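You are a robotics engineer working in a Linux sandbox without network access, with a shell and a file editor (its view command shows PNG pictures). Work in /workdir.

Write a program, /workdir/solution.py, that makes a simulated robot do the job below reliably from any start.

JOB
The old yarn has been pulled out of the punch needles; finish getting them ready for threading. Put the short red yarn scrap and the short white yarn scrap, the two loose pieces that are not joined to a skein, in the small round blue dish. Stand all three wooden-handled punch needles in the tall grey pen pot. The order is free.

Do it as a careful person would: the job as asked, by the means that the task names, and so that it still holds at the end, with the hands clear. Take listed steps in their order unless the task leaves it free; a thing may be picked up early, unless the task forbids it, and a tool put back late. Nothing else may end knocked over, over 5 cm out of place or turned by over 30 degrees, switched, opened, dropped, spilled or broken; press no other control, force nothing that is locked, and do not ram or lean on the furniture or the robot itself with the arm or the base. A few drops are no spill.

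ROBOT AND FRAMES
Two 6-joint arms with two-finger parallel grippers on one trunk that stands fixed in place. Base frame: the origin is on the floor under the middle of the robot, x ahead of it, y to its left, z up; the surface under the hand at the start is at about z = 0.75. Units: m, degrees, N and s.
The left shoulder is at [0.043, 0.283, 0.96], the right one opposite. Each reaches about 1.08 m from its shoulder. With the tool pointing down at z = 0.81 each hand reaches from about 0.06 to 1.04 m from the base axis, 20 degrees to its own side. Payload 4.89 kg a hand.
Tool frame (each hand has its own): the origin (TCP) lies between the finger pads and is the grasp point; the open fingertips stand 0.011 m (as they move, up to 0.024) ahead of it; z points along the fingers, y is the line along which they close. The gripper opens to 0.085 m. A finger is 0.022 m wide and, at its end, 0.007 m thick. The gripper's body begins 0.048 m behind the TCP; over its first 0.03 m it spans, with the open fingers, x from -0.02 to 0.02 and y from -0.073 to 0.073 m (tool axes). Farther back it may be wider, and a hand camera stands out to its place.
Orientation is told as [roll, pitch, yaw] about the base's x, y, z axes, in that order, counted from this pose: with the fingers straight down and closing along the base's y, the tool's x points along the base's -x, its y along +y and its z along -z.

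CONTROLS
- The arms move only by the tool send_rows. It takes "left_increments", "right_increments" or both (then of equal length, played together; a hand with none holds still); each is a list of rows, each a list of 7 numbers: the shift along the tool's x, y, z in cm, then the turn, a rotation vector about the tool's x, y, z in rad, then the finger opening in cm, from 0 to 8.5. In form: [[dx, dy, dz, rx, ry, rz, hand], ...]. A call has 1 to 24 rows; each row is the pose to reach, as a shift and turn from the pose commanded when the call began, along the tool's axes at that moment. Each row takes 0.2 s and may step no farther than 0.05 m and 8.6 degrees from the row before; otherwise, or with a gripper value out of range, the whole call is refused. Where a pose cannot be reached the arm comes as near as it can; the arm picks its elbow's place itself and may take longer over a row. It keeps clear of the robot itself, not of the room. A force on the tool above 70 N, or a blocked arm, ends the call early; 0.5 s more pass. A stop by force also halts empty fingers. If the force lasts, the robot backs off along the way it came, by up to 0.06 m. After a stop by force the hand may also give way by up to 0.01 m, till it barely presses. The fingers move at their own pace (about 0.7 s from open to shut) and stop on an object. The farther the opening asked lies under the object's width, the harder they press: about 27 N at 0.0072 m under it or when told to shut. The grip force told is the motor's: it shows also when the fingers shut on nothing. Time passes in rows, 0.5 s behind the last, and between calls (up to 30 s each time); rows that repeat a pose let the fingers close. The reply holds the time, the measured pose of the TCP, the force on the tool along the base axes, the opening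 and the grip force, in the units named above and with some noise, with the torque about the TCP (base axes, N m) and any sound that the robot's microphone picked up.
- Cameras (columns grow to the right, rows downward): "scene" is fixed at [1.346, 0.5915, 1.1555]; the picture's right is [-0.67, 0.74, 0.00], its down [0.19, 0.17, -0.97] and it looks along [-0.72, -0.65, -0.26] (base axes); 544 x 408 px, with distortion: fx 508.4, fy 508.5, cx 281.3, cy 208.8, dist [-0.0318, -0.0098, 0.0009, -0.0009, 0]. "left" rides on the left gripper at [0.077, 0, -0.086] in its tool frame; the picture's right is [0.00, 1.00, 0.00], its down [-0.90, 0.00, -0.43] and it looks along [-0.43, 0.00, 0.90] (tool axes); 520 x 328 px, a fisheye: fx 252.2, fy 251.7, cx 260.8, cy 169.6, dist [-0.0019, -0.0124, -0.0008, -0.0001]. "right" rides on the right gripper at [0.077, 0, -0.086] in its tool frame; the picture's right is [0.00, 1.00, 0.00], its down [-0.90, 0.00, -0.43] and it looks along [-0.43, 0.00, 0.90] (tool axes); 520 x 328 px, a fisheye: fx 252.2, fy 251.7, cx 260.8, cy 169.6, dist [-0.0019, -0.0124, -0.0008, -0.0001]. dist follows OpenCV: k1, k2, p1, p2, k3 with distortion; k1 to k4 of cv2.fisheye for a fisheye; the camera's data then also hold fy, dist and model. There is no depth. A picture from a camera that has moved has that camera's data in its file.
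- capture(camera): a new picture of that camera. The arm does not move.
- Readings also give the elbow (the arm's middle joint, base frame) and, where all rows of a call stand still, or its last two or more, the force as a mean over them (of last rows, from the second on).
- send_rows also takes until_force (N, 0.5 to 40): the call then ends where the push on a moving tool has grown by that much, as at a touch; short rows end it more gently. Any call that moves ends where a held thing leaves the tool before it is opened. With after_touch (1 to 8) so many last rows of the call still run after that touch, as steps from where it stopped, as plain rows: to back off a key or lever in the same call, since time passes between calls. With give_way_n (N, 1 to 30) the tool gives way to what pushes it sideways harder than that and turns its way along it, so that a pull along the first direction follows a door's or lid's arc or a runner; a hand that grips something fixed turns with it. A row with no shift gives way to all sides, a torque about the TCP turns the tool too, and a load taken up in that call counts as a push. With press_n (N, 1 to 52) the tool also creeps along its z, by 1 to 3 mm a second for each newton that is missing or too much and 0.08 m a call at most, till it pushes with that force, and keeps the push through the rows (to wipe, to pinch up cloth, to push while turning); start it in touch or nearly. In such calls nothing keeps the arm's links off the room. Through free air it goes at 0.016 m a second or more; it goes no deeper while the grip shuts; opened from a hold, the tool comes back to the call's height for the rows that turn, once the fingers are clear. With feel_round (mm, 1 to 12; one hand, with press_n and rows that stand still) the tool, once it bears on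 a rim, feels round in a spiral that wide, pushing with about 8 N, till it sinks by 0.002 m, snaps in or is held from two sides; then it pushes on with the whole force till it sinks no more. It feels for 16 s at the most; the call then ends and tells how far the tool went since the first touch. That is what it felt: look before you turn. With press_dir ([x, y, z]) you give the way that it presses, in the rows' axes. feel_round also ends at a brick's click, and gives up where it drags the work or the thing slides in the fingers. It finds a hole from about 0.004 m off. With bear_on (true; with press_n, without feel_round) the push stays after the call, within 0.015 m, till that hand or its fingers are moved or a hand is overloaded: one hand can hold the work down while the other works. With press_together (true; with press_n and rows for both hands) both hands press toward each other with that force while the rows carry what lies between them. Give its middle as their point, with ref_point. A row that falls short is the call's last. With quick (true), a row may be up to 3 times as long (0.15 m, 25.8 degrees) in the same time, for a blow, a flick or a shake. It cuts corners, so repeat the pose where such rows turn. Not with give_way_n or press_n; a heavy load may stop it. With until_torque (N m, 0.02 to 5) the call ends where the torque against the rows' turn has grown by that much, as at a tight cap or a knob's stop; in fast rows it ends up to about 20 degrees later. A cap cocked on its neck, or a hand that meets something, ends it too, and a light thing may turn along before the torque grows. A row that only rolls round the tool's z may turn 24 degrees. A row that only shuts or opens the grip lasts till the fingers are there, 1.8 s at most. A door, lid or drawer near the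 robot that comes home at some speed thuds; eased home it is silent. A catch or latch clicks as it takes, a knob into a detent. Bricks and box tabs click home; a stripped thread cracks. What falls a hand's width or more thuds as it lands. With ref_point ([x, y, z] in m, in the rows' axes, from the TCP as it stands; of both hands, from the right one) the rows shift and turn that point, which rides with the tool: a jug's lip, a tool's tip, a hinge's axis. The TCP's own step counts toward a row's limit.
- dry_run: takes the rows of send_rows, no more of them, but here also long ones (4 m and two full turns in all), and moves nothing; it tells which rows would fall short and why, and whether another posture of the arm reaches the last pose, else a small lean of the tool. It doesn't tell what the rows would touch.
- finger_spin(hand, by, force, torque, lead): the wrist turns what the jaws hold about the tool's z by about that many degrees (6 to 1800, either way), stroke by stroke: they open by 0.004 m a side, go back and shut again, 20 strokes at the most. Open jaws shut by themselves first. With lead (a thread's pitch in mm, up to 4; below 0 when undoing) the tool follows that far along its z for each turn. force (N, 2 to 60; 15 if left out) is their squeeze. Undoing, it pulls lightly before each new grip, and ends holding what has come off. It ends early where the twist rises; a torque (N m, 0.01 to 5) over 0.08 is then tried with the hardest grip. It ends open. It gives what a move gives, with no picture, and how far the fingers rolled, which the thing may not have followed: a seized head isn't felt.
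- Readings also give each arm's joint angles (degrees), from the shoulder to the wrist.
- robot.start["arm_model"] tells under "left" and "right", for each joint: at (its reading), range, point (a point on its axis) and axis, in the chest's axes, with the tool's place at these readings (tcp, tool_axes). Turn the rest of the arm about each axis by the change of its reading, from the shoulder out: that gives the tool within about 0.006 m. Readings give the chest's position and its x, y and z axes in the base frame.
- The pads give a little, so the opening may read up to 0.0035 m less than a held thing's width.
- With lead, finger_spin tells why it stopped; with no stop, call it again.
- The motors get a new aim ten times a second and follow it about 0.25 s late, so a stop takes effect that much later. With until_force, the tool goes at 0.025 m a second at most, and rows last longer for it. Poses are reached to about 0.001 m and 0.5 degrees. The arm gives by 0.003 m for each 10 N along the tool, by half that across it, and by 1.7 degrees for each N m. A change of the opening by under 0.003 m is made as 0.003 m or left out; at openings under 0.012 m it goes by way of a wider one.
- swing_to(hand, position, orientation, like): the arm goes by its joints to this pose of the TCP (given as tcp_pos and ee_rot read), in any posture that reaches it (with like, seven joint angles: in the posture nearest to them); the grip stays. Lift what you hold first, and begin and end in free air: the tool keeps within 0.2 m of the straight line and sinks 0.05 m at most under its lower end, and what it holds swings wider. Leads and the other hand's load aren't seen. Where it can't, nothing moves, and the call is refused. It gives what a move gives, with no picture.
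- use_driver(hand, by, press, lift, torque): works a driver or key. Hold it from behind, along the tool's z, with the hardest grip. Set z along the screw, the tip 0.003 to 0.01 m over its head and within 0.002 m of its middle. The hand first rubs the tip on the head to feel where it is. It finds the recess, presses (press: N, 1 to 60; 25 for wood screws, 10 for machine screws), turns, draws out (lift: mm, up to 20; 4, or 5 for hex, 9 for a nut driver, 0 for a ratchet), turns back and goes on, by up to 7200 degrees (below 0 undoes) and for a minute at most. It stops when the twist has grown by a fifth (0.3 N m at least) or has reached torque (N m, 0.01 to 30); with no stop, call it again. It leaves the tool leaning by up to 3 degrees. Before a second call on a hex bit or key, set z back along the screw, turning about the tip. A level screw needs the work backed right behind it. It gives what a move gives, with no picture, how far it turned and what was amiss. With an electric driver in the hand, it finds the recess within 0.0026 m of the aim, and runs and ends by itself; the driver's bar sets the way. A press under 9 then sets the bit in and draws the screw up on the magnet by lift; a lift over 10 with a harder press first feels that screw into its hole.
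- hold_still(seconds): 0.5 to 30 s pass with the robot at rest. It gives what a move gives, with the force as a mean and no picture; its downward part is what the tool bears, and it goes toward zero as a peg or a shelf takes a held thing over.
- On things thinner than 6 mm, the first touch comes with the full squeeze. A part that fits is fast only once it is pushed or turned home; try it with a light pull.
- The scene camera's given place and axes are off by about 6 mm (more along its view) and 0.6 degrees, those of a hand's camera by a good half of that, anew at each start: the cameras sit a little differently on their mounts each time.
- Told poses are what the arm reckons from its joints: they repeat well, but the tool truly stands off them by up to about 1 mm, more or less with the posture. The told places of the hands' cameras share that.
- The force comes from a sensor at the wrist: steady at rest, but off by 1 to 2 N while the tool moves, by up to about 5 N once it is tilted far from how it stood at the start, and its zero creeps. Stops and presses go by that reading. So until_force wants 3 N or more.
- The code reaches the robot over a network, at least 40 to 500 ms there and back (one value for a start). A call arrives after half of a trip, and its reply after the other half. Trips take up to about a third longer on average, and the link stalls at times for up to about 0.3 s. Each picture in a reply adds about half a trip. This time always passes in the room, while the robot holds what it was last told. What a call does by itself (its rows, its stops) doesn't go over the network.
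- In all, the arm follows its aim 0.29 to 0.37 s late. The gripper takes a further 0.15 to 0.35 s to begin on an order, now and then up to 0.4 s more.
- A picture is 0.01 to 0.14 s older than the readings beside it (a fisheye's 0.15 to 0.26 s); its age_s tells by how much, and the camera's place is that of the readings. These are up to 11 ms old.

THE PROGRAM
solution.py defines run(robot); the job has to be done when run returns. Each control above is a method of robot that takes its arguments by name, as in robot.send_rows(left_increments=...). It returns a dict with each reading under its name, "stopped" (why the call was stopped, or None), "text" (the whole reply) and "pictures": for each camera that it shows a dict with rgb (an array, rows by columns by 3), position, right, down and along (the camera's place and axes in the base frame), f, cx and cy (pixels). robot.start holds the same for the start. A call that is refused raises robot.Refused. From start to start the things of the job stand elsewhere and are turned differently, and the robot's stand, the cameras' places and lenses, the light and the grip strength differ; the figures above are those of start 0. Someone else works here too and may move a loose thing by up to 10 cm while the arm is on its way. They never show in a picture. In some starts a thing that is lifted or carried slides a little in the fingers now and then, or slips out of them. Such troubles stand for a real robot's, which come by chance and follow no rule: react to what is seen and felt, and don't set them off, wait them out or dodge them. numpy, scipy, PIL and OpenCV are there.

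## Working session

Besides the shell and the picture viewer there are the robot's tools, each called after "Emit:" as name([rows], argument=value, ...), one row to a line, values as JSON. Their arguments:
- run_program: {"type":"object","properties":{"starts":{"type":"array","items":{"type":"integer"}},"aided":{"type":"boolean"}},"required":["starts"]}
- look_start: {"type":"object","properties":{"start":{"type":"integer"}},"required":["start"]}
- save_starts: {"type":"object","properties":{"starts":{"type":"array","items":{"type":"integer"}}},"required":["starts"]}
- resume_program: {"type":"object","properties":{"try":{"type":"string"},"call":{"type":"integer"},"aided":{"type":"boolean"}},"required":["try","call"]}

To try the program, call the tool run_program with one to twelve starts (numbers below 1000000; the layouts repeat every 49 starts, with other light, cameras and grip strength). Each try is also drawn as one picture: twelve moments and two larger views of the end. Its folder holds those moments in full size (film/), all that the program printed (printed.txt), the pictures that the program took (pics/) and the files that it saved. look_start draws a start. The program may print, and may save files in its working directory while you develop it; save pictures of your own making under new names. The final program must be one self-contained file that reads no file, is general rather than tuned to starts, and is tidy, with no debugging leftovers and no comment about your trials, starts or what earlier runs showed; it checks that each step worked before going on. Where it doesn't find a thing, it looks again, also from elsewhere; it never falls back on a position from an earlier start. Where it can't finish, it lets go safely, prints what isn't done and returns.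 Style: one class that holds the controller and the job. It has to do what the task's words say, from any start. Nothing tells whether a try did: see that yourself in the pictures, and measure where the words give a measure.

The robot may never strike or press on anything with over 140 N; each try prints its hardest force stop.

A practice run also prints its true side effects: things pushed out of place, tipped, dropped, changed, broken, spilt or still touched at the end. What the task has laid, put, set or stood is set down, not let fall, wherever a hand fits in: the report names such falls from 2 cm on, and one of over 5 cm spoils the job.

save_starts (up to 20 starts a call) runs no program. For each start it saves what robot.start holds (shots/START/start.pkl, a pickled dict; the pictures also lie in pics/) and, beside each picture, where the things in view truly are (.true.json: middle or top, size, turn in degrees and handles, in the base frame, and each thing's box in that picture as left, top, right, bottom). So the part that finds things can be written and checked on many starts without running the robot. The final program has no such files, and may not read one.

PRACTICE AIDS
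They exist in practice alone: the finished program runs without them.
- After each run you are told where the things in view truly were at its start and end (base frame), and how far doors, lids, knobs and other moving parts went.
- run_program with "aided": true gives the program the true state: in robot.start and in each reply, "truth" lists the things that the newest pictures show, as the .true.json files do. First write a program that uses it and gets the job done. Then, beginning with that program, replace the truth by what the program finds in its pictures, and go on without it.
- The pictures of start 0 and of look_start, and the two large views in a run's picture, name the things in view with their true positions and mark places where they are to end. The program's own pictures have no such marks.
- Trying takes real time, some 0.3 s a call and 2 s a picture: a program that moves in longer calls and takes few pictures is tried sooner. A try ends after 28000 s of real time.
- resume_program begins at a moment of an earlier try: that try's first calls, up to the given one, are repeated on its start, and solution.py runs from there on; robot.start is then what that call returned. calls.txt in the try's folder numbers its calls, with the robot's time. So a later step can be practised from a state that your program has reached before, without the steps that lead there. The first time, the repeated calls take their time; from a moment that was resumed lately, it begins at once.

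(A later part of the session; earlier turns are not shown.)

```bash
cd /workdir; cat dev/src/c_see.py
```

```text
    # ------------------------------------------------------------------ pictures

    def develop(self, raw):
        """A picture's true viewpoint and its colour layers, blank where the hand hides the room."""
        place, axes = self.measured()
        picture = dict(raw, position=place + axes @ self.mount, tool=axes,
                       axes=np.column_stack([raw["right"], raw["down"], raw["along"]]))
        red, green, blue = cv2.split(cv2.GaussianBlur(np.float32(raw["rgb"]), None, 0.7))
        hidden = cv2.dilate(cv2.erode(np.uint8(red + green + blue < 30), disc(5)), disc(11))
        half = self.width() / 2
        tip = np.interp(half, [0.018, WIDE / 2], [0.024, 0.011])
        finger = [(y, z) for y in (half - 0.002, half + 0.016) for z in (tip - 0.045, tip + 0.001)]
        links = [(half - 0.004, tip - 0.04), (half + 0.04, tip - 0.04), (0, -0.075), (0.075, -0.075)]
        for side, (depth, outline) in itertools.product((-1, 1), ((0.013, finger), (0.021, links))):
            corners = np.array([(x, side * y, z) for x in (-depth, depth) for y, z in outline])
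            pixels = np.int32(self.project(picture, place + corners @ axes.T))
            cv2.fillConvexPoly(hidden, cv2.convexHull(pixels), 1)
        red = np.where(hidden, np.float32("nan"), red + 1)
        picture.update(red=red, pale=green / red, cool=blue / red, warm=(green - blue) / red)
        return picture

    @staticmethod
    def project(picture, points):
        """The pixels of base-frame points in a fisheye picture."""
        local = np.float32((points - picture["position"]) @ picture["axes"])
        off_axis = np.hypot(local[..., 0], local[..., 1]) + 1e-9
        angle = np.arctan2(off_axis, local[..., 2])
        scale = angle * np.polyval(np.float32([*picture["dist"][::-1], 1]), angle ** 2) / off_axis
        return np.float32(np.stack([picture["cx"] + picture["f"] * scale * local[..., 0],
                                    picture["cy"] + picture["fy"] * scale * local[..., 1]], -1))

    def sample(self, picture, layer, points):
        """A layer's values at base-frame points; not a number where they are not seen."""
        pixels = self.project(picture, points)
        rows = pixels.reshape(len(pixels), -1, 2)
        values = cv2.remap(picture[layer], rows, None, cv2.INTER_LINEAR, borderValue=np.nan)
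        return values.reshape(pixels.shape[:-1])

    def contrast(self, picture, layer, inner, outer, cap):
        """By how much a layer is higher at inner points than at their outer partners, from -1 to 1."""
        step = self.sample(picture, layer, inner) - self.sample(picture, layer, outer)
        return np.nan_to_num(np.clip(step / cap, -1, 1))

    def find_mount(self, pictures):
        """How far the camera sits from where it is thought to, by the outline of the open fingers."""
        place, axes = self.measured()
        orange = np.max([np.float32(p["rgb"][..., 0]) - p["rgb"][..., 2] for p in pictures], 0)
        picture = dict(pictures[-1], orange=cv2.GaussianBlur(orange, None, 1.0))
        corners = np.array([(0.011, 0.0495, -0.002), (0.011, 0.0495, 0.008), (0.011, 0.0425, 0.008),
                            (-0.011, 0.0425, 0.008), (-0.011, 0.0425, -0.023)])
        points, inward = [], []
        for side in (-1, 1):
            outline = corners * (1, side, 1)
            for start, end in zip(outline, outline[1:]):
                points += list(np.linspace(start, end, 8)[1:-1])
                inward += [unit(np.cross(end - start, start - CAMERA)) * side * 0.0008] * 6

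        def score(shifts):
            seen = place + (np.array(points) - shifts[:, None]) @ axes.T
            gap = np.array(inward) @ axes.T
            return self.contrast(picture, "orange", seen - gap, seen + gap, 150).mean(1)

        shift, quality = peak(score, (0, 0, 0), (0.012, 0.012, 0.016), (0.001, 0.001, 0.001))
        self.quality = quality
        return shift if quality > 0.15 else None

    # ------------------------------------------------------------------ finding things in a picture

    def find_edge(self, picture):
        """The x of the table's far edge."""
        line = lattice((0, 0.1, TABLE), (0, 0.25, 0), (1, 0.01, 1))

        def score(places):
            points = places[:, None] + line
            return self.contrast(picture, "warm", points - (0.006, 0, 0), points + (0.006, 0, 0), 0.25).mean(1)

        place, quality = peak(score, (1.1, 0, 0), (0.25, 0, 0), (0.003, 1, 1))
        self.quality = quality
        return place[0] if quality > 0.25 else None

    def find_dish(self, picture, near, span):
        """The dish's foot: a round pale thing with a blue line along its rim."""
        def outline(places):
            wall, rim, outside = (places[:, None] + ring(DISH_RADIUS + gap, DISH_RIM) for gap in (-0.01, -0.003, 0.003))
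            return np.minimum(self.contrast(picture, "cool", rim, outside, 0.5),
                              self.contrast(picture, "cool", wall, outside, 0.4)).mean(1)

        def lining(places):
            places = places[:, None]
            return self.contrast(picture, "cool", places + ring(DISH_RADIUS - 0.0015, DISH_RIM),
                                 places + ring(DISH_RADIUS - 0.007, DISH_RIM), 0.2).mean(1)

        place, quality = peak(lambda p: outline(p) + lining(p) / 3, at(near, 0), (span, span, 0), (0.003, 0.003, 1))
        self.quality = outline(place[None])[0], lining(place[None])[0]
        return at(place, TABLE) if quality > 0.7 else None

    def find_pot(self, picture, near, span):
        """The pot's foot: a thin grey hoop high over a grey disc."""
        picture = dict(picture, grey=np.minimum(picture["cool"], 0.95))

        def hoop(places):
            rim, inside, outside = (places[:, None] + ring(POT_RADIUS + gap, POT_RIM - 0.003)
                                    for gap in (-0.0005, -0.009, 0.006))
            return np.minimum(self.contrast(picture, "grey", rim, inside, 0.15),
                              self.contrast(picture, "grey", rim, outside, 0.4)).mean(1)

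        def foot(places):
            inside, outside = (places[:, None] + ring(POT_RADIUS + gap, TABLE + 0.004) for gap in (-0.003, 0.003))
            return self.contrast(picture, "grey", inside, outside, 0.4).mean(1)

        place, quality = peak(lambda p: hoop(p) + foot(p) / 2, at(near, 0), (span, span, 0), (0.0025, 0.0025, 1))
        self.quality = hoop(place[None])[0], foot(place[None])[0]
        return at(place, TABLE) if quality > 0.45 else None

    def needle_match(self, picture, collars, axes, gap):
        """How well wooden handles with these collars and axes fit a picture, up to 1."""
        along = np.arange(HANDLE[0, 0], HANDLE[-1, 0], gap * 1.5)
        radius = np.interp(along, *HANDLE.T)[:, None]
        middles = collars[:, None] + axes[:, None] * along[:, None]
        across = unit(np.cross(axes, collars - picture["position"]))[:, None]
        sides = [self.contrast(picture, "pale", middles + side * across * (radius - gap),
                               middles + side * across * (radius + gap), 0.16).mean(1) for side in (-1, 1)]
        return (sides[0] + sides[1] + np.minimum(*sides)) / 3

    def top_view(self, picture, layers, height, step):
        """Layers of a picture laid out on a level plane over the work area, and that plane's points."""
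        points = lattice((0.72, 0.08, height), (0.48, 0.42, 0), (step, step, 1))
        points = points.reshape(2 * round(0.48 / step) + 1, -1, 3)
        return points, [self.sample(picture, layer, points) for layer in layers]

    def find_needles(self, picture):
        """The needles that lie on the table, each as its collar and the heading of its handle."""
        points, (pale, warm) = self.top_view(picture, ("pale", "warm"), NEEDLE_AXIS, 0.003)
        raised = cv2.morphologyEx(np.nan_to_num(pale, nan=1), cv2.MORPH_TOPHAT, disc(15))
        bellies = points[cv2.erode(np.uint8((raised > 0.07) & (warm > 0.1)), disc(3)) > 0]
        guesses = []
        for heading in range(0, 360, 6) if len(bellies) else ():
            collars = bellies - level(heading) * 0.03
            scores = self.needle_match(picture, collars, np.tile(level(heading), (len(collars), 1)), 0.003)
            guesses += [(s, *c, heading) for s, c in zip(scores[scores > 0.3], collars[scores > 0.3])]

        def score(poses):
            return self.needle_match(picture, poses[:, :3], level(poses[:, 3]), 0.0015)

        fits, tried = [], []
        for _, *pose in sorted(guesses, reverse=True):
            if len(tried) < 12 and all(apart(pose, other) > 0.015 for other in tried):
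                tried.append(pose)
                fits.append(peak(score, pose, (0.0045, 0.0045, 0, 6), (0.0015, 0.0015, 1, 2)))
        needles, taken = [], np.zeros((0, 3))
        self.quality = []
        for pose, quality in sorted(fits, key=lambda fit: -fit[1]):
            spine = np.linspace(pose[:3], pose[:3] + level(pose[3]) * BUTT, 12)
            if quality > 0.45 and not (apart(spine[:, None], taken) < 0.012).any():
                needles.append((pose[:3], pose[3]))
                taken = np.vstack([taken, spine])
                self.quality.append(quality)
        return needles

    def find_yarn(self, picture, colour):
        """The thin strands of a colour on the table, longest first.

        Each comes as its length, its points, and whether it is loose: seen whole, on bare table
        and away from any skein.
        """
        step = 0.00125
        points, layers = self.top_view(picture, ("red", "pale", "cool", "warm"), TABLE + 0.003, step)
        unseen = np.pad(np.isnan(layers[0])[1:-1, 1:-1], 1, constant_values=True)
        red, pale, cool, warm = (np.where(unseen, np.nanmedian(layer), layer) for layer in layers)
        cooler = cool - cv2.morphologyEx(median(cool, 9), cv2.MORPH_OPEN, np.ones((41, 41)))
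        whitish = (cooler > 0.12) & (warm < 0.26)
        bulk = opened((whitish | (warm < 0.15)) & ~unseen, 13)
        shade = red / median(red, 21)
        if colour == "red":
            tint = pale / median(pale, 21)
            yarn = (shade * tint < 0.85) & (tint < 0.95)
            sure = tint < np.minimum(0.92, shade ** 0.35)
        else:
            yarn = whitish & (shade > 0.75)
            sure = (shade > 0.88) & (median(warm, 21) - warm > 0.25 * cooler)
        yarn &= ~grown(bulk, 7) & ~unseen
        needles = [c + level(h) * d for c, h in self.find_needles(picture) for d in np.arange(-0.035, BUTT, 0.005)]
        yarn[yarn] = (gap_to(points[yarn], needles) > 0.017) & (gap_to(points[yarn], self.other_yarn[colour]) > 0.009)
        bound = grown(unseen | (bulk & (pale < 0.45)), 15)
        bare = cv2.blur(np.float32((whitish | (warm < 0.2)) & ~grown(yarn, 5)), (21, 21)) < 0.1
        labels, _ = ndimage.label(grown(yarn, 5))
        strands = []
        for number, box in enumerate(ndimage.find_objects(labels), 1):
            patch = labels[box] == number
            mine = patch & yarn[box]
            if sure[box][mine].sum() > max(15, 0.4 * mine.sum()):
                outlines, _ = cv2.findContours(np.uint8(patch), cv2.RETR_LIST, cv2.CHAIN_APPROX_NONE)
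                length = step * sum(cv2.arcLength(line, True) for line in outlines) / 2
                loose = bare[box][mine].mean() > 0.5 and not bound[box][mine].any()
                strands.append((length, points[box][mine], loose))
        self.debug = yarn, bulk
        return sorted(strands, key=lambda strand: -strand[0])

    def find_scrap(self, picture, colour):
        """The points of a short loose piece of yarn."""
        return next((points for length, points, loose in self.find_yarn(picture, colour)
                     if loose and 0.11 < length < 0.33), None)

    def find_overhang(self, picture, colour):
        """The points of yarn that hangs out of the dish, in a picture from above the dish."""
        camera = picture["position"]
        for length, points, _ in self.find_yarn(picture, colour):
            at_rim = camera + (points - camera) * (camera[2] - DISH_RIM) / (camera[2] - TABLE)
            if length > 0.015 and apart(at_rim, self.dish).min() < DISH_RADIUS + 0.007:
                return points
        return None

    def dish_holds(self, picture, colour):
        """Whether yarn lies in the dish: red shows by its colour, white as lines on the smooth floor."""
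        floor = lattice(at(self.dish, TABLE + 0.008), (0.04, 0.04, 0), (0.001, 0.001, 1)).reshape(81, 81, 3)
        if colour == "red":
            self.quality = (self.sample(picture, "pale", floor)[apart(floor, self.dish) < 0.04] < 0.6).mean()
            return self.quality > 0.03
        lines = cv2.morphologyEx(np.log(self.sample(picture, "red", floor)), cv2.MORPH_TOPHAT, disc(9))
        self.quality = np.percentile(lines[apart(floor, self.dish) < 0.03], 98)
        return self.quality > 0.06

    def yarn_hangs(self, picture, colour):
        """Whether yarn of a colour runs out from between the fingertips."""
        place, axes = self.measured()
        patch = place + lattice((0.023, 0, 0.028), (0.007, 0.02, 0), (0.001, 0.0005, 1)).reshape(15, -1, 3) @ axes.T
        if colour == "red":
            yarn = self.sample(picture, "pale", patch) < 0.42
        else:
            yarn = (self.sample(picture, "cool", patch) > 0.56) & (self.sample(picture, "pale", patch) > 0.72)
        self.quality = (yarn.sum(1) >= 4).mean()
        return self.quality > 0.5

    def find_held_needle(self, picture):
        """The held needle's collar and axis in the tool frame, by the rims of its collar and butt."""
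        place, axes = self.measured()
        collar, axis = self.needle
        rims = [(0.015, angle, 0.002 * np.sign(level(angle)[1])) for angle in (*range(-55, 46, 10), *range(135, 236, 10))]
        rims += [(0.0125, angle, BUTT) for angle in range(0, 181, 10)]
        radius, angle, along = np.array(rims).T[..., None]

        def slid(slides):
            pitch = np.arctan2(axis[0], axis[2]) + np.radians(slides[:, 2])
            turned = np.stack([np.sin(pitch), 0 * pitch, np.cos(pitch)], -1)
            return collar + (turned - axis) * GRIP + np.insert(slides[:, :2], 1, 0, axis=1), turned

        def score(slides):
            collars, turned = (part[:, None] for part in slid(slides))
            spokes = np.cos(np.radians(angle)) * (0, 1, 0) + np.sin(np.radians(angle)) * np.cross((0, 1, 0), turned)
            inner, outer = (place + (collars + turned * along + spokes * (radius + gap)) @ axes.T for gap in (-0.0015, 0.0015))
            edges = abs(self.contrast(picture, "pale", inner, outer, 0.25))
            return edges.mean(1) - 0.008 * np.linalg.norm(slides * (1000, 1000, 0.3), axis=1)

        slide, quality = peak(score, (0, 0, -20), (0.012, 0.012, 36), (0.002, 0.002, 1))
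        self.quality = np.r_[slide * (1000, 1000, 1), quality, score(np.zeros((1, 3)))]
        return tuple(part[0] for part in slid(slide[None])) if quality > 0.25 else None

    def read_pot(self, picture):
        """How many needles stand in the pot, and the headings from its middle, the roomiest first."""
        pale, cool, warm = picture["pale"], picture["cool"], picture["warm"]
        table = (warm > 0.22) & (cool < 0.5)
        yellow = cv2.GaussianBlur(pale - 0.55 * cool, None, 1)
        wood = (yellow > np.nanmedian(yellow[table]) + 0.014) & (pale > np.median(pale[table]) + 0.1) & (warm > 0.08)
        picture = dict(picture, wood=np.float32(~opened(~opened(wood, 7), 9)))
        mouth = lattice((0, 0, 0), (POT_RADIUS, POT_RADIUS, 0), (0.002, 0.002, 1))
        mouth = mouth[apart(mouth, UP) < POT_RADIUS - 0.003]
        filled = self.sample(picture, "wood", at(self.pot, POT_RIM) + mouth).mean()
        at_least, at_most = np.searchsorted([0.08, 0.37, 0.53], filled), np.searchsorted([0.03, 0.25, 0.42], filled)
        headings = np.arange(0, 360, 5)
        column = np.vstack([mouth / 2 + UP * height for height in (TABLE + 0.018, TABLE + 0.06, POT_RIM - 0.005)])
        crowding = self.sample(picture, "wood", at(self.pot, 0) + level(headings)[:, None] * 0.02 + column).mean(1)
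        self.quality = filled
        return int(np.clip(self.stood, at_least, at_most)), headings[np.argsort(crowding)]

    def find_room(self, picture):
        """The middle of the widest bare patch of table."""
        points, (warm, cool) = self.top_view(picture, ("warm", "cool"), TABLE, 0.003)
        bare = np.pad((warm > 0.2) & (cool < 0.55), 1)
        room = ndimage.distance_transform_edt(bare)[1:-1, 1:-1] * 0.003
        room = np.minimum(room, gap_to(points, self.other_yarn["red"]))
        return points[np.unravel_index(room.argmax(), room.shape)]
```

```bash
cd /workdir; cat dev/src/d_job.py
```

```text
    # ------------------------------------------------------------------ looking around

    def search(self, name, find, near):
        """Look over the table, nearest places first, until find(picture, place) sees its thing."""
        for lookout in sorted(LOOKOUTS, key=lambda place: apart(place, near)):
            found = find(self.view(lookout, 0.33), lookout)
            if found is not None:
                return found
        raise LookupError(f"{name} is not to be seen")

    def inspect(self, name, find, foot, height):
        """Where a vessel stands now, and a close picture into it."""
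        for _ in range(4):
            if foot is not None:
                picture = self.view(at(foot, height), 0.22)
                found = find(picture, foot, 0.13)
                if found is not None and apart(found, foot) < 0.02:
                    return found, picture
            if foot is None or found is None:
                near = self.pose[0] if foot is None else foot
                found = self.search(name, lambda seen, place: find(seen, place, 0.2), near)
            foot = found
        raise LookupError(f"{name} cannot be made out")

    def inspect_dish(self):
        self.dish, picture = self.inspect("the dish", self.find_dish, self.dish, DISH_RIM - 0.02)
        return picture

    def inspect_pot(self):
        self.pot, picture = self.inspect("the pen pot", self.find_pot, self.pot, POT_RIM - 0.02)
        self.stood, self.gaps = self.read_pot(picture)

    def survey(self):
        """Calibrate the camera and get the lie of the table."""
        near = self.view((0.6, 0.05, TABLE), 0.4)
        for place, heading in (((0.68, 0.05, 1.03), -8), ((0.72, 0.12, 1.0), 0), ((0.72, -0.02, 1.0), -5)):
            self.travel(np.array(place), aim(heading, 45, 180))
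            far = self.look()
            shift, edge = self.find_mount([near, far]), self.find_edge(far)
            if shift is not None and edge is not None:
                break
        else:
            raise LookupError("the fingers and the table's edge cannot be made out")
        self.mount = self.mount + shift
        for picture in (near, far):
            picture["position"] = picture["position"] + picture["tool"] @ shift
        self.overhang = edge - OVERHANG_DEPTH
        self.pot = self.find_pot(far, (0.9, 0.1), 0.25)
        dishes = [self.find_dish(picture, (0.65, 0.0), 0.25) for picture in (near, far)]
        self.dish = next((dish for dish in dishes if dish is not None), None)
        needles = self.find_needles(far)
        if needles:
            self.seen_at["needle"] = np.mean([collar + level(heading) * 0.03 for collar, heading in needles], 0)
        for colour in ("white", "red"):
            scrap = self.find_scrap(near, colour)
            if scrap is not None:
                self.seen_at[colour] = scrap.mean(0)
                strands = [points for picture in (near, far) for _, points, _ in self.find_yarn(picture, colour)]
                self.other_yarn[colour] = [point for points in strands for point in points
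                                           if colour == "red" and gap_to(points[:1], scrap)[0] > 0.02]
        return True

    # ------------------------------------------------------------------ the yarn

    def stow_scrap(self, colour):
        """Have one go at a scrap; true once it is seen to lie wholly in the dish."""
        near = self.seen_at.get(colour, self.pose[0])
        scrap = self.find_scrap(self.view(at(near, TABLE), 0.3), colour)
        if scrap is None and colour in self.lifted:
            picture = self.inspect_dish()
            scrap = self.find_overhang(picture, colour)
            if scrap is None and self.dish_holds(picture, colour):
                return True
        if scrap is None:
            scrap = self.search(f"the {colour} scrap", lambda seen, _: self.find_scrap(seen, colour), near)
        self.seen_at[colour] = scrap.mean(0)
        if self.dish is None:
            self.inspect_dish()
        self.lift_scrap(colour, scrap)
        self.coil_scrap(colour)
        return False

    def pinch_pose(self, scrap, end):
        """The tool's pose over the yarn near one end, with the camera's side toward the rest of it."""
        tip = apart(scrap, end) < 0.025
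        place = at(scrap[tip].mean(0), TABLE + 0.036)
        outward = at(place - self.dish, 0)
        place += unit(outward) * max(0, DISH_RADIUS + 0.022 - np.linalg.norm(outward))
        rest = scrap[~tip].mean(0) if (~tip).sum() > 30 else self.dish
        twist = self.twist(place, aim(bearing(rest - place), 0, 180))
        return place, self.twisted(place, -UP, np.clip(twist, 4 - TWIST_LIMIT, TWIST_LIMIT - 4))

    def lift_scrap(self, colour, scrap):
        """Pinch a scrap at its freer end and draw it up."""
        one = scrap[apart(scrap, scrap.mean(0)).argmax()]
        ends = np.array([one, scrap[apart(scrap, one).argmax()]])
        vessels = [foot for foot in (self.dish, self.pot) if foot is not None]
        end = ends[np.minimum(gap_to(ends, vessels), 3 * gap_to(ends, self.other_yarn["red"])).argmax()]
        place, axes = self.pinch_pose(scrap, end)
        ahead = axes[:, 0]
        self.travel(at(place + ahead * 0.02, 0.85), axes, WIDE)
        seen = [point for _, points, _ in self.find_yarn(self.look(), colour) for point in points]
        expected = scrap[apart(scrap, end) < 0.06]
        if np.percentile(gap_to(expected, seen), 80) > 0.006:
            raise RuntimeError(f"the {colour} scrap no longer lies where it was seen")
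        self.move([(place, axes)], step=0.02, rest=2, opening=0.035)
        self.shift(UP * -0.018, step=0.002, touch=3.5)
        self.shift(UP * 0.0012)
        self.set_fingers(0)
        if self.width() > 0.003:
            self.set_fingers(0.035)
            raise RuntimeError("the fingers shut on something thicker than yarn")
        self.lifted.add(colour)
        self.move([(place + ahead * 0.03 + UP * 0.05, axes), (at(place + ahead * 0.05, 0.99), axes)], step=0.02, rest=2)
        if not self.yarn_hangs(self.look(), colour):
            raise RuntimeError(f"the {colour} scrap did not come up")

    def coil_scrap(self, colour):
        """Hang the held scrap over the dish and lower it in a spiral, so that it coils up inside."""
        twist = self.twist(*self.pose)
        for _ in range(4):
            heading = bearing(self.twisted(at(self.dish, 0.99), -UP, np.clip(twist, -165, 165))[:, 0])
            self.travel(at(self.dish - level(heading) * 0.04, 0.99), aim(heading, 0, 180), step=0.02)
            picture = self.look()
            if not self.yarn_hangs(picture, colour):
                raise RuntimeError(f"the {colour} scrap has left the fingers")
            aimed_at, self.dish = self.dish, self.find_dish(picture, self.dish, 0.13)
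            if self.dish is None:
                self.dish = self.find_dish_while_carrying(aimed_at, twist)
            if apart(self.dish, aimed_at) < 0.015:
                break
        else:
            raise RuntimeError("the dish cannot be made out")
        spiral = [(heading + np.sign(twist) * angle, radius, height) for angle, radius, height in SPIRAL]
        self.move([(at(self.dish - level(toward) * radius, height), aim(toward, 0, 180))
                   for toward, radius, height in spiral], step=0.012)
        self.set_fingers(0.018)
        self.shift(UP * 0.07, step=0.015)

    def find_dish_while_carrying(self, near, twist):
        """Look for the dish from around a point, with the fingers still pointing down."""
        for heading in range(0, 360, 60):
            place = at(near + level(heading) * 0.09, 1.02)
            axes = self.twisted(place, -UP, twist)
            place[0] -= self.intrusion(*self.balls(place, axes, 0), 0.02)
            self.travel(place, axes, step=0.02)
            dish = self.find_dish(self.look(), near, 0.16)
            if dish is not None:
                return dish
        raise LookupError("the dish is not to be seen")

    # ------------------------------------------------------------------ the needles

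    def stand_needle(self):
        """Have one go at a needle; true once all are seen to stand in the pot."""
        self.inspect_pot()
        if not self.needle:
            near = self.seen_at.get("needle", self.pose[0])
            needle = self.choose_needle(self.view(at(near, TABLE), 0.26))
            if needle is None and self.stood == NEEDLES:
                return True
            if needle is None:
                needle = self.search("a needle", lambda seen, _: self.choose_needle(seen), near)
            self.take_needle(*needle)
        if self.needle:
            self.insert_needle()
        return False

    def choose_needle(self, picture):
        """Of the needles lying in view the one nearest the pot, and rather one whose shaft can be reached."""
        needles = [needle for needle in self.find_needles(picture) if apart(needle[0], self.pot) > POT_RADIUS]
        return min(needles, key=lambda n: apart(n[0], self.pot) + (self.shaft_pose(*n) is None), default=None)

    def shaft_pose(self, collar, heading):
        """The tool's pose that holds a lying needle's shaft, leaning toward its handle, if there is one."""
        axis = unit(level(heading) - UP * 0.022)
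        for tilt in (0, 6, -6, 12, -12, 18, -18):
            axes = turn(axis, tilt) @ aim(heading, 35, 180)
            place = collar - axis * GRIP - axes[:, 2] * 0.0155 + UP * abs(tilt) * 0.00025
            if self.fits_on_table(place, axes, 0.024):
                return place, axes
        return None

    def take_needle(self, collar, heading):
        """Pick a needle up by its shaft; one that lies awkwardly is laid straight instead."""
        pose = self.shaft_pose(collar, heading)
        if pose:
            self.travel(pose[0] + UP * 0.045 - level(heading) * 0.005, pose[1], 0.024)
            collar, heading = self.confirm_needle(collar, heading)
            pose = self.shaft_pose(collar, heading)
        if pose:
            place, axes = pose
            self.move([(place - level(heading) * 0.004 + UP * 0.008, axes), pose], step=0.005, touch=5)
        if not pose or np.linalg.norm(self.pose[0] - pose[0]) > 0.005:
            self.straighten_needle(collar, heading)
            return
        self.set_fingers(0)
        if not 0.0015 < self.width() < 0.007:
            self.set_fingers(0.024)
            raise RuntimeError("the fingers missed the needle's shaft")
        place, axes = self.taken_from = self.pose
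        self.needle = axes.T @ (collar - place), axes.T @ unit(level(heading) - UP * 0.022)
        self.blocked_gaps = []
        self.shift(UP * 0.03, step=0.01)

    def confirm_needle(self, collar, heading):
        """A last close look at the needle under the hand."""
        for seen, toward in self.find_needles(self.look()):
            if apart(seen, collar) < 0.01 and level(toward) @ level(heading) > 0.98:
                return seen, toward
        raise RuntimeError("the needle no longer lies where it was seen")

    def straighten_needle(self, collar, heading):
        """Carry a needle by its handle to a bare place and lay it there with its tip toward the arm."""
        room = at(self.find_room(self.view((0.5, 0.05, TABLE), 0.33)), NEEDLE_AXIS)
        swing = turn(UP, self.arm_heading(room) + 25 - heading)
        belly = collar + level(heading) * 0.03
        for lean, veer, side in itertools.product(range(0, 41, 5), (0, 30, -30, 60, -60, 90, -90), (1, -1)):
            pointing = aim(self.arm_heading(belly) + veer, lean)[:, 2]
            closing = unit(np.cross(pointing, level(heading) * side))
            axes = np.column_stack([np.cross(closing, pointing), closing, pointing])
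            offset = pointing * (0.014 * abs(closing[2]) + 0.003 * abs(axes[2, 0]) + 0.0125)
            if self.fits_on_table(belly - offset, axes, 0.03) and self.fits_on_table(room - swing @ offset, swing @ axes, 0.03):
                break
        else:
            raise RuntimeError("a needle lies where the hand does not fit")
        self.travel(belly - offset - pointing * 0.06, axes, 0.06)
        self.confirm_needle(collar, heading)
        self.set_fingers(0.029)
        self.move([(belly - offset, axes)], step=0.005, touch=5)
        self.set_fingers(0.008)
        if self.width() < 0.011:
            self.set_fingers(0.029)
            raise RuntimeError("the fingers missed the needle's handle")
        self.seen_at["needle"] = room
        place = room + swing @ (self.pose[0] - belly)
        self.shift(UP * 0.03, step=0.01)
        self.travel(place + UP * 0.02, swing @ axes, step=0.02)
        self.shift(UP * -0.022, step=0.003, touch=3.5)
        self.set_fingers(0.035)

    def holding(self, butt, heading, slant):
        """The tool's pose that puts the held needle's butt at a point, its tip slanting back from a heading."""
        collar, axis = self.needle
        axes = aim(heading, np.degrees(np.arctan2(axis[0], axis[2])) + slant)
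        return butt - axes @ (collar + axis * BUTT), axes

    def way_into_pot(self, heading, gap):
        """Poses that bring the held needle over the pot and down to its floor.

        A needle cannot stand free. The first is set against the far wall, to lean across the pot;
        the others then stand upright in the gaps beside it.
        """
        ahead = level(heading)
        if gap is None:
            entry, seat = self.pot, self.pot + ahead * 0.02
        else:
            entry = self.pot + level(gap) * 0.0195
            seat = entry + ahead * np.interp(level(gap) @ ahead, (-1, 0.2), (0.012, 0))
        way = [(entry - ahead * 0.09, 0.895, 24), (entry - ahead * 0.02, 0.885, 26), (entry, 0.862, 24)]
        way += [(entry + (seat - entry) * part, height, slant) for part, height, slant in DESCENT]
        return [self.holding(at(butt, height), heading, slant) for butt, height, slant in way]

    def insert_needle(self):
        """Turn the held needle upright, lower it until it touches the pot's floor, and let go."""
        heading = bearing(self.pot - self.foot) + 12
        self.travel(*self.holding(at(self.pot - level(heading) * 0.15 + level(heading - 90) * 0.07, 0.895), heading, -18))
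        picture = self.look()
        held, pot = self.find_held_needle(picture), self.find_pot(picture, self.pot, 0.13)
        self.needle = held or self.needle
        if pot is None or apart(pot, self.pot) > 0.01:
            self.pot = self.pot if pot is None else pot
            raise RuntimeError("the pen pot no longer stands where it was seen")
        gap = next((g for g in self.gaps if all(level(g) @ level(b) < 0.9 for b in self.blocked_gaps)), self.gaps[0])
        way = self.way_into_pot(heading, gap if self.stood else None)
        if held is None or not all(self.fits(*pose, 0.016) for pose in way[:-1]):
            self.lay_needle_back()
            raise RuntimeError("the needle cannot be stood in the pot as it is held")
        self.move(way[:3], step=0.02, rest=2)
        self.look()
        if self.move(way[3:-1], step=0.005, swing=3, touch=3.5):
            self.move(way[-1:], step=0.002, touch=3.5)
        self.look()
        place, axes = self.pose
        if (place + axes @ (self.needle[0] + self.needle[1] * BUTT))[2] > TABLE + 0.035:
            self.blocked_gaps.append(gap)
            self.move([pose for pose in way[::-1] if pose[0][2] > place[2]], step=0.01)
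            raise RuntimeError("the needle met something on its way into the pot")
        self.set_fingers(0.016)
        self.needle, self.stood = None, self.stood + 1
        back = place - axes[:, 2] * 0.03
        self.move([(back, axes), (back - level(heading) * 0.05, axes)], step=0.012)

    def lay_needle_back(self):
        """Put the held needle down where it was taken; if it droops, the table turns it level again."""
        place, axes = self.taken_from
        axis = axes @ self.needle[1]
        ahead, length = unit(at(axes[:, 2], 0)), GRIP + BUTT
        droop = np.arctan2(-axis[2], axis @ ahead)
        arc = [(place + length * (ahead * (1 - np.cos(angle)) + UP * np.sin(angle)), axes)
               for angle in np.linspace(max(droop, 0), 0, 6)]
        self.travel(arc[0][0] + UP * 0.03, axes)
        self.move(arc, step=0.005, touch=12)
        self.set_fingers(0.024)
        self.needle = None

    # ------------------------------------------------------------------ the job

    def repeat(self, step, times, *arguments):
        """Run a step until it tells that its work is done, beginning afresh after each mishap."""
        for _ in range(times):
            try:
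                if step(*arguments):
                    return True
            except (RuntimeError, self.robot.Refused) as mishap:
                print(f"Trying again: {mishap}")
                if self.width() < 0.0015:
                    self.needle = None
            except LookupError as missing:
                print(f"Giving up: {missing}")
                break
        return False

    def withdraw(self):
        """Put down whatever is still held and take the hand clear."""
        if self.needle:
            self.lay_needle_back()
        self.travel(np.array([0.5, 0.2, 1.1]), aim(10, 0, 180), WIDE)
        return True

    def run(self):
        self.park_right_hand()
        ready = self.repeat(self.survey, 2)
        undone = [f"the {colour} scrap is not in the dish" for colour in ("white", "red")
                  if not (ready and self.repeat(self.stow_scrap, 8, colour))]
        if not (ready and self.repeat(self.stand_needle, 18)):
            undone.append(f"{self.stood} of {NEEDLES} needles are seen to stand in the pen pot")
        self.repeat(self.withdraw, 3)
        print("Not done: " + "; ".join(undone) if undone else "Done: scraps in the dish, needles in the pen pot.")


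def run(robot):
    Job(robot).run()
```

```bash
cd /workdir; cat dev/off.py dev/common.py; cat dev/t7.py dev/t11.py; ls runs; cat dev/aided.py
```

```text
from common import *
import time,sys
np.set_printoptions(suppress=True,linewidth=200,precision=2)
ns={}
exec(open('/workdir/dev/src/a_head.py').read()+''.join(open('/workdir/dev/src/'+f).read() for f in('b_move.py','c_see.py','d_job.py')),ns)
globals().update({k:v for k,v in ns.items() if not k.startswith('__')})
class Off(Job):
    def __init__(s): s.mount=CAMERA; s.dish=s.pot=s.needle=None; s.other_yarn={'red':[],'white':[]}; s.foot=np.array([.06,.42,.96]); s.stood=0
    def measured(s): return s.e['pose']
    def width(s): return s.e['width']
    def pic(s,e): s.e=e; return s.develop(dict(e,rgb=rgb(e)))
def runs(g):
    D=data(g)
    try: C=pickle.load(open('/workdir/dev/mount.pkl','rb'))
    except Exception: C={}
    for r in sorted(set(e['run'] for e in D)):
        es=[e for e in D if e['run']==r]; j=Off()
        if 'mount' in es[-1]: j.mount=es[-1]['mount']
        elif r in C: j.mount=C[r]
        else:
            j.mount=j.mount+j.find_mount([j.pic(e) for e in es[:2]]); C[r]=j.mount; pickle.dump(C,open('/workdir/dev/mount.pkl','wb'))
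        j.bias=np.mean([e['pose'][0]+e['pose'][1]@CAMERA-e['position'] for e in es if e['hand']=='left'],0)
        yield r,j,es
def stat(n,v):
    v=np.array(v,float); print(n,len(v),'mean',v.mean(0),'sd',v.std(0),'min',v.min(0),'max',v.max(0))
import pickle, json, numpy as np, cv2, glob
def load(s):
    d=pickle.load(open(f'/workdir/shots/{s}/start.pkl','rb'))
    th={}
    for c in ('scene','left','right'):
        for t in json.load(open(f'/workdir/shots/{s}/pics/000_{c}.true.json'))['things']:
            th[(t['name'],tuple(t['centre']))]=t
    return d,list(th.values())
def save(name,img): cv2.imwrite('/workdir/view/'+name,img[...,::-1] if img.ndim==3 else img)
def grid(ims,n):
    h=max(i.shape[0] for i in ims); w=max(i.shape[1] for i in ims)
    out=np.zeros((h*((len(ims)+n-1)//n),w*n,3),np.uint8)
    for k,i in enumerate(ims):
        if i.ndim==2: i=np.dstack([i]*3)
        out[k//n*h:k//n*h+i.shape[0],k%n*w:k%n*w+i.shape[1]]=i
    return out
def project(p,P):
    P=np.asarray(P,float); d=P-np.array(p['position']); x=d@np.array(p['right']); y=d@np.array(p['down']); z=d@np.array(p['along']); k=p['dist']
    if p['model']=='fisheye':
        r=np.hypot(x,y)+1e-12; t=np.arctan2(r,z); t2=t*t
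        s=t*(1+t2*(k[0]+t2*(k[1]+t2*(k[2]+t2*k[3]))))/r
        return np.stack([p['cx']+p['f']*x*s,p['cy']+p['fy']*y*s],-1)
    a,b=x/z,y/z; r2=a*a+b*b; s=1+r2*(k[0]+r2*(k[1]+r2*k[4]))
    return np.stack([p['cx']+p['f']*(a*s+2*k[2]*a*b+k[3]*(r2+2*a*a)),p['cy']+p['fy']*(b*s+k[2]*(r2+2*b*b)+2*k[3]*a*b)],-1)
def rays(p,uv):
    uv=np.asarray(uv,float).reshape(-1,2)
    K=np.array([[p['f'],0,p['cx']],[0,p['fy'],p['cy']],[0,0,1]])
    if p['model']=='fisheye': n=cv2.fisheye.undistortPoints(uv[:,None],K,np.array(p['dist'],float))[:,0]
    else: n=cv2.undistortPoints(uv[:,None],K,np.array(p['dist'],float))[:,0]
    d=n[:,:1]*np.array(p['right'])+n[:,1:]*np.array(p['down'])+np.array(p['along'])
    return d/np.linalg.norm(d,axis=1,keepdims=True)
def pics(run,cam=''):
    out=[]
    for f in sorted(glob.glob(f'/workdir/runs/{run}*/pics/*{cam}.png')):
        p=json.load(open(f[:-4]+'.json')); 
        for k in ('position','right','down','along','dist'): p[k]=np.array(p[k],float)
        p['rgb']=cv2.imread(f)[...,::-1].copy(); p['file']=f; out.append(p)
    return out
def warp(p,P):
    uv=project(p,P).astype(np.float32); return cv2.remap(p['rgb'],uv[...,0],uv[...,1],cv2.INTER_CUBIC)
def data(run):
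    out=[]
    for d in sorted(glob.glob(f'/workdir/runs/{run}')):
        try: D=pickle.load(open(d+'/data.pkl','rb'))
        except Exception: continue
        F=[f for f in sorted(glob.glob(d+'/pics/*.png')) if '/000_' not in f]
        for e,f in zip(D,F): e['file']=f; e['run']=d.split('/')[-1]; out.append(e)
    return out
def rgb(e): return cv2.imread(e['file'])[...,::-1].copy()
def label(im,t):
    im=np.ascontiguousarray(im); cv2.putText(im,t,(5,15),0,0.45,(0,255,0),1); return im
from off import *
S={}
for r,j,es in runs(sys.argv[1]):
    for e in es:
        t=e['tag']; T=e['truth']
        if t not in('survey','edge','scrap','scrapclose','dishcheck','needles','potcheck'): continue
        p=j.pic(e)
        for c in('red','white'):
            y=T[c+' yarn scrap'][0]; F=j.find_yarn(p,c); hit=False
            for L,P,free,q in F:
                true=y['centre'][2]<0.757 and apart(P.mean(0),y['centre'])<0.07
                if true:
                    hit=True
                    if t in('survey','scrap') and (L<0.17 and free): print('part',r,t,e['file'][-12:],c,round(L,3),free)
                    S.setdefault(c+t,[]).append([L*100,free,*q])
                elif free and L>0.07 and q[1]>0.3: print('false',r,t,e['file'][-12:],c,round(L,3),q,P.mean(0))
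            if not hit and t in('survey','scrap') and y['centre'][2]<0.757 and not(c=='white' and e is not es[3] and t=='scrap'): print('miss',r,t,e['file'][-12:],c)
for k,v in sorted(S.items()): stat(k,v)
from off import *
R=aim(0,35,180); ax=unit([1,0,-.022]); nom=(R.T@(ax*GRIP+R[:,2]*.0155),R.T@ax)
for r,j,es in runs('00[78]*'):
    o=[];q=[];hg=[]
    for e in es:
        t=e['tag']; T=e['truth']
        if t in('hang','overdish') and len(hg)<2: j.yarn_hangs(j.pic(e),'white'); hg.append(j.quality)
        if t=='potcheck':
            p=j.pic(e); j.pot=j.find_pot(p,T['pen pot'][0]['centre'],0.02); cnt,g=j.read_pot(p)
            q.append(int((g[0]-bearing(j.pot-j.foot)-12+180)%360-180))
        if t in('stage','lifted') and r[2]=='8':
            p=j.pic(e); j.needle=nom; h=j.find_held_needle(p); o.append((1000*aim(0,63)@(h[0]+h[1]*BUTT-nom[0]-nom[1]*BUTT))[0])
    print(r,q[1:3],np.round(o),np.array(hg))
003_start2
004_start2
005_start1
005_start2
006_start19
006_start24
006_start7
007_start0
007_start12
007_start19
007_start24
007_start3
007_start5
007_start7
007_start8
008_start50
008_start53
008_start56
008_start60
008_start62
008_start63
008_start65
008_start70
008_start71
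008_start75
008_start76
008_start78
import numpy as np, cv2, pickle
from scipy.spatial.transform import Rotation
np.set_printoptions(precision=4,suppress=True)
TABLE=0.75
UP=np.array([0,0,1.0]); DOWN=np.diag([-1.0,1.0,-1.0]); SIDE={'left':1,'right':-1}
def unit(v):
    v=np.asarray(v,float); return v/np.linalg.norm(v,axis=-1,keepdims=True)
def level(h): return np.array([np.cos(np.radians(h)),np.sin(np.radians(h)),0])
def at(p,z): return np.array([p[0],p[1],z])
def turn(axis,deg): return Rotation.from_rotvec(unit(axis)*np.radians(deg)).as_matrix()
def aim(heading=0.0,lean=0.0,roll=0.0): return turn(UP,heading)@turn([0,-1,0],lean)@DOWN@turn(UP,roll)
class Job:
    def __init__(s,robot):
        s.robot=robot; s.reply=robot.start; s.hand='left'; s.data=[]; s.T={}
        s.pose={h:s.measured(h) for h in SIDE}; s.grip={h:0.085 for h in SIDE}
        s.base={h:np.add(robot.start['arm_model'][h]['point'][0],robot.start['chest position']) for h in SIDE}
        s.note(robot.start['truth']); s.load=np.zeros((0,4))
        s.o=np.array(s.T['red yarn scrap'][0]['centre'])-[0.502,0.116,0.753]; s.edge=0.899+0.215+s.o[0]
    def note(s,truth):
        for n in set(t['name'] for t in truth):
            new=[t for t in truth if t['name']==n]
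            if n=='punch needle':
                new=sorted({t['size'][0]:t for t in s.T.get(n,[])+new}.values(),key=lambda t:t['size'][0])
            for a,b in zip(s.T.get(n,[]),new):
                d=np.subtract(b['centre'],a['centre'])
                if n!='yarn skein' and np.linalg.norm(d)>0.004 and abs(d[2])<0.002 and b['centre'][2]<0.81: print('MOVED',n,a['centre'],b['centre'],a.get('yaw'),b.get('yaw'),'t',s.reply['t'],len(s.data),s.tag)
            s.T[n]=new
    def measured(s,h): return np.array(s.reply[h+'_tcp_pos'],float),Rotation.from_euler('xyz',s.reply[h+'_ee_rot'],degrees=True).as_matrix()@DOWN
    def wrist(s,p,z):
        sg=SIDE[s.hand]; w3=p-0.242*z; d=w3-s.base[s.hand]
        psi=np.arctan2(d[1],d[0])+sg*np.arcsin(min(1,0.134/np.hypot(d[0],d[1]))); v=np.array([-np.sin(psi),np.cos(psi),0])
        a=unit(np.cross(z,v)); w2=w3-0.1*a
        return w2+sg*0.134*v,w2,a
    def twist(s,p,R):
        a=s.wrist(p,R[:,2])[2]; return np.degrees(np.arctan2(a@R[:,1],-a@R[:,0]))
    def twisted(s,p,z,j):
        x=-turn(z,j)@s.wrist(p,z)[2]; return np.column_stack([x,np.cross(z,x),z])
    def balls(s,p,R):
        w=s.grip[s.hand]/2
        b=[(0,k*y,z,r) for k in(-1,1) for y,z,r in((w+.004,.012,.012),(w+.01,-.02,.015),(.035+w/2,-.055,.02),(.05,-.085,.02))]
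        b+=[(0,0,-.07,.022),(.08,0,-.09,.02),(-.042,0,-.087,.02),(-.042,0,-.104,.02)]+[(0,0,z,.04) for z in np.linspace(-.125,-.26,5)]
        b=np.vstack([b,s.load]); w1,w2,_=s.wrist(p,R[:,2])
        return np.vstack([p+b[:,:3]@R.T,w1,w2,(w1+w2)/2]),np.r_[b[:,3],.05,.05,.05]
    def move(s,way,step=0.04,swing=8.0,hold=0,grip=None,say=None,**kw):
        h=s.hand; p,R=s.pose[h]; rows=[]
        if grip is not None: s.grip[h]=grip
        for q,Q in way:
            rv=Rotation.from_matrix(R.T@Q).as_rotvec()
            n=max(1,int(np.ceil(max(np.linalg.norm(q-p)/step,np.degrees(np.linalg.norm(rv))/swing))))
            rows+=[(p+(q-p)*k/n,R@Rotation.from_rotvec(rv*k/n).as_matrix()) for k in range(1,n+1)]; p,R=q,Q
        rows+=[(p,R)]*hold
        for i in range(0,len(rows),24):
            p,R=s.pose[h]; part=rows[i:i+24]
            inc=[np.r_[R.T@(q-p)*100,Rotation.from_matrix(R.T@Q).as_rotvec(),s.grip[h]*100].tolist() for q,Q in part]
            s.reply=r=s.robot.send_rows(**{h+'_increments':inc},**kw)
            m=s.measured(h); e=m[0]-part[-1][0]; er=np.degrees(Rotation.from_matrix(m[1].T@part[-1][1]).magnitude())
            bad=r['stopped'] or np.linalg.norm(e)>0.006
            ex=[(k,r[k]) for k in r if k not in s.robot.start and not any(w in k for w in('mean force','joints allow','stops so far','stopped in','hardest press'))]
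            if (bad and not kw) or say or ex: print(say,'t',r['t'],m[0],'err',(e*1000).round(1),round(er,1),'w',r[h+'_gripper_width'],(r['stopped'] or '')[:200 if not kw else 60],ex)
            s.pose[h]=m if (bad or np.linalg.norm(e)>0.002 or er>0.5) else part[-1]
            if bad: return False
        return True
    def travel(s,q,Q,grip=None,step=0.04):
        p,R=s.pose[s.hand]; j0,j1=s.twist(p,R),s.twist(q,Q)
        n=int(np.ceil(max(np.linalg.norm(q-p)/0.03,(abs(j1-j0)+np.degrees(np.arccos(np.clip(R[:,2]@Q[:,2],-1,1))))/7,1)))
        way=[]
        for f in np.linspace(0,1,n+1):
            c=p+(q-p)*f; z=unit(R[:,2]*(1-f)+Q[:,2]*f); C=s.twisted(c,z,j0+(j1-j0)*f)
            b,r=s.balls(c,C); lift=max(0,0.862-(b[:,2]-r).min()); b=b+UP*lift
            high=b[:,2]+r>1.0; back=max(0,(b[high,0]+r[high]).max(initial=0)-(s.edge-0.145))
            way.append((c+[-back,0,lift],C))
        return s.move(way+[(q,Q)],grip=grip,hold=2,step=step)
    def look(s,tag):
        r=s.robot.capture(camera=s.hand); s.tag=tag; s.note(r['truth']); p=r['pictures'][s.hand]
        s.data.append(dict({k:v for k,v in p.items() if k!='rgb'},tag=tag,truth=dict(s.T),pose=s.measured(s.hand),width=s.reply[s.hand+'_gripper_width'],hand=s.hand))
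    def c(s,n): return np.array(s.T[n][0]['centre'])
    def yarn(s,name,g,h):
        c0=s.c(name); off=np.r_[g,0]-{'r':[0.502,0.116,0],'w':[0.492,-0.001,0]}[name[0]]
        s.view(c0,0.3,'scrap')
        G=s.c(name)+off; R=aim(h,0,180); x=level(h)
        s.travel(at(G+x*0.02,0.85),R); s.look('scrapclose'); G=s.c(name)+off
        s.move([(at(G,0.786),R)],grip=0.035,step=0.02,hold=2)
        s.move([(at(G,0.768),R)],step=0.002,until_force=3.5)
        p=s.pose[s.hand][0]+UP*0.0012
        s.move([(p,R)]); s.move([],grip=0,hold=2)
        s.move([(p+x*0.03+UP*0.06,R),(p+x*0.05+UP*0.215,R)],step=0.02,hold=2); s.look('hang')
        s.move([(at(s.c('dish for yarn ends')-x*0.04,0.99),R)],step=0.02,hold=2); s.look('overdish')
        dish=s.c('dish for yarn ends'); sg=np.sign(s.twist(*s.pose[s.hand]))
        way=[(at(dish-level(h+sg*d)*r,z),aim(h+sg*d,0,180)) for z,d,r in((0.99,0,0.04),(0.92,0,0.04),(0.895,0,0.03),(0.86,45,0.025),(0.825,100,0.02),(0.795,170,0.012))]
        s.move(way,step=0.012); s.move([],grip=0.018,hold=3)
        p,R=s.pose[s.hand]; s.move([(p+UP*0.07,R)],step=0.015)
        s.travel(at(dish-R[:,0]*0.06,0.89),R,0.085); s.look('dishcheck'); print(name[0],s.c(name)-dish,s.T[name][0]['top_z'])
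    def needle(s,k,slot):
        def plan():
            n=s.T['punch needle'][k]; h=n['yaw']-180; a=level(h); col=at(np.array(n['centre'])+a*(n['size'][0]/2-0.094),0.7648); a=unit(a-UP*0.022)
            for tilt in (0,6,-6,12,-12,18,-18):
                R=turn(a,tilt)@aim(h,35,180); p=col-a*0.032-R[:,2]*0.0155+UP*abs(tilt)*0.00025
                if abs(s.twist(p,R))<172: break
            return p,R,col,a
        for i in range(3):
            p,R,col,a=plan(); s.travel(p+UP*0.045-a*0.005,R,0.024); s.look('pregrasp')
            if np.linalg.norm(plan()[0]-p)<0.003: break
        s.move([(p-a*0.004+UP*0.008,R),(p,R)],step=0.005,until_force=5)
        s.move([],grip=0,hold=2); w=s.reply[s.hand+'_gripper_width']
        cin,ain=R.T@(col-p),R.T@a; s.load=np.array([np.r_[cin+ain*d,0.015] for d in(0,0.04,0.08)])
        s.move([(p+UP*0.03,R)],step=0.01); s.look('lifted')
        pot=s.c('pen pot'); d=pot-s.base[s.hand]; H=np.degrees(np.arctan2(d[1],d[0]))+12; u,v=level(H),level(H+90)
        beta=np.degrees(np.arctan2(ain[0],ain[2]))
        def hold(butt,slant):
            Q=aim(H,beta+slant); return butt-Q@(cin+ain*0.087),Q
        if not s.travel(*hold(at(pot-u*0.15-v*0.07,0.895),-18)) or s.reply[s.hand+'_gripper_width']<0.002:
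            s.look('lost'); s.load=np.zeros((0,4)); s.view(at([s.edge-0.25,pot[1]-0.05],0.75),0.35,'survey'); print('LOST',s.T['punch needle'][k]); return False
        s.look('stage'); pot=s.c('pen pot'); p,R=s.pose[s.hand]; n=s.T['punch needle'][k]
        ih=(1000*(R.T@(n['centre']-p)-(cin+ain*(0.094-n['size'][0]/2)))).round(0)
        b=pot+v*0.0195*slot
        path=[(0,.862,24),(0.004,.84,22),(.005,.81,15),(.005,.785,11),(.005,.768,8),(.005,.75,8)] if slot else [(0,.862,24),(.004,.84,22),(.012,.81,16),(.018,.785,12),(.02,.768,9),(.02,.75,9)]
        way=[hold(at(b+u*d,z),sl) for d,z,sl in path]
        s.move([hold(at(b-u*0.09,0.895),24),hold(at(b-u*0.02,0.885),26),way[0]],step=0.02)
        s.move(way[1:-1],step=0.005,swing=3,until_force=3.5) and s.move(way[-1:],step=0.002,until_force=3.5)
        p,R=s.pose[s.hand]; bz=(p+R@(cin+ain*0.087))[2]
        if bz>0.79: print('BLOCKED',bz); s.look('half'); return None
        s.move([],grip=0.016,hold=3); s.load=np.zeros((0,4))
        s.move([(p-R[:,2]*0.03,R),(p-R[:,2]*0.03-u*0.05,R)],step=0.012)
        s.view(at(pot,0.83),0.22,'potcheck')
        print(ih,'z',round(bz,4),[(((np.array(n['centre'])-s.c('pen pot'))@np.array([u,v,UP]).T*1000).round().astype(int).tolist(),round(n['yaw']-H)%360) for n in s.T['punch needle'][::-1] if n['centre'][2]>0.78])
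        return True
    def view(s,target,height,tag):
        d=target-s.base[s.hand]; H=np.degrees(np.arctan2(d[1],d[0])+SIDE[s.hand]*np.arcsin(0.134/np.hypot(d[0],d[1])))+SIDE[s.hand]*18
        for lean in range(10,66,5):
            R=aim(H,lean,180); p=target+height*(UP-level(H)*np.tan(np.radians(0.85*(lean-10))))-R@[0.077,0,-0.086]
            b,r=s.balls(p,R); high=b[:,2]+r>1.0
            if np.linalg.norm(s.wrist(p,R[:,2])[0]-s.base[s.hand])<0.795 and (b[high,0]+r[high]).max()<s.edge-0.145: break
        s.travel(p,R,0.085); s.look(tag)
    def run(s):
        s.hand='right'; s.travel(np.array([0.5,-0.47,1.12]),aim()); s.hand='left'
        s.view(np.array([0.6,0.05,0.75]),0.4,'survey'); s.travel(np.array([0.68,0.05,1.03]),aim(-8,45,180)); s.look('edge')
        s.view(s.c('dish for yarn ends'),0.22,'dishcheck')
        s.yarn('white yarn scrap',[0.43,0.008],-12); s.yarn('red yarn scrap',[0.443,0.128],-10)
        s.view(at(s.c('pen pot'),0.83),0.22,'potcheck')
        for k,slot in ((2,0),(1,1),(0,-1)):
            for i in range(2):
                if k==2 or i: s.view(np.array(s.T['punch needle'][k]['centre']),0.25,'needles')
                r=s.needle(k,slot)
                if r is None: return
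                if r: break
                n=s.T['punch needle'][k]
                if abs(n['yaw'])<125 or abs(n['centre'][2]-0.764)>0.003: break
def run(robot):
    j=Job(robot)
    try: j.run()
    finally: pickle.dump(j.data,open('data.pkl','wb'))
```

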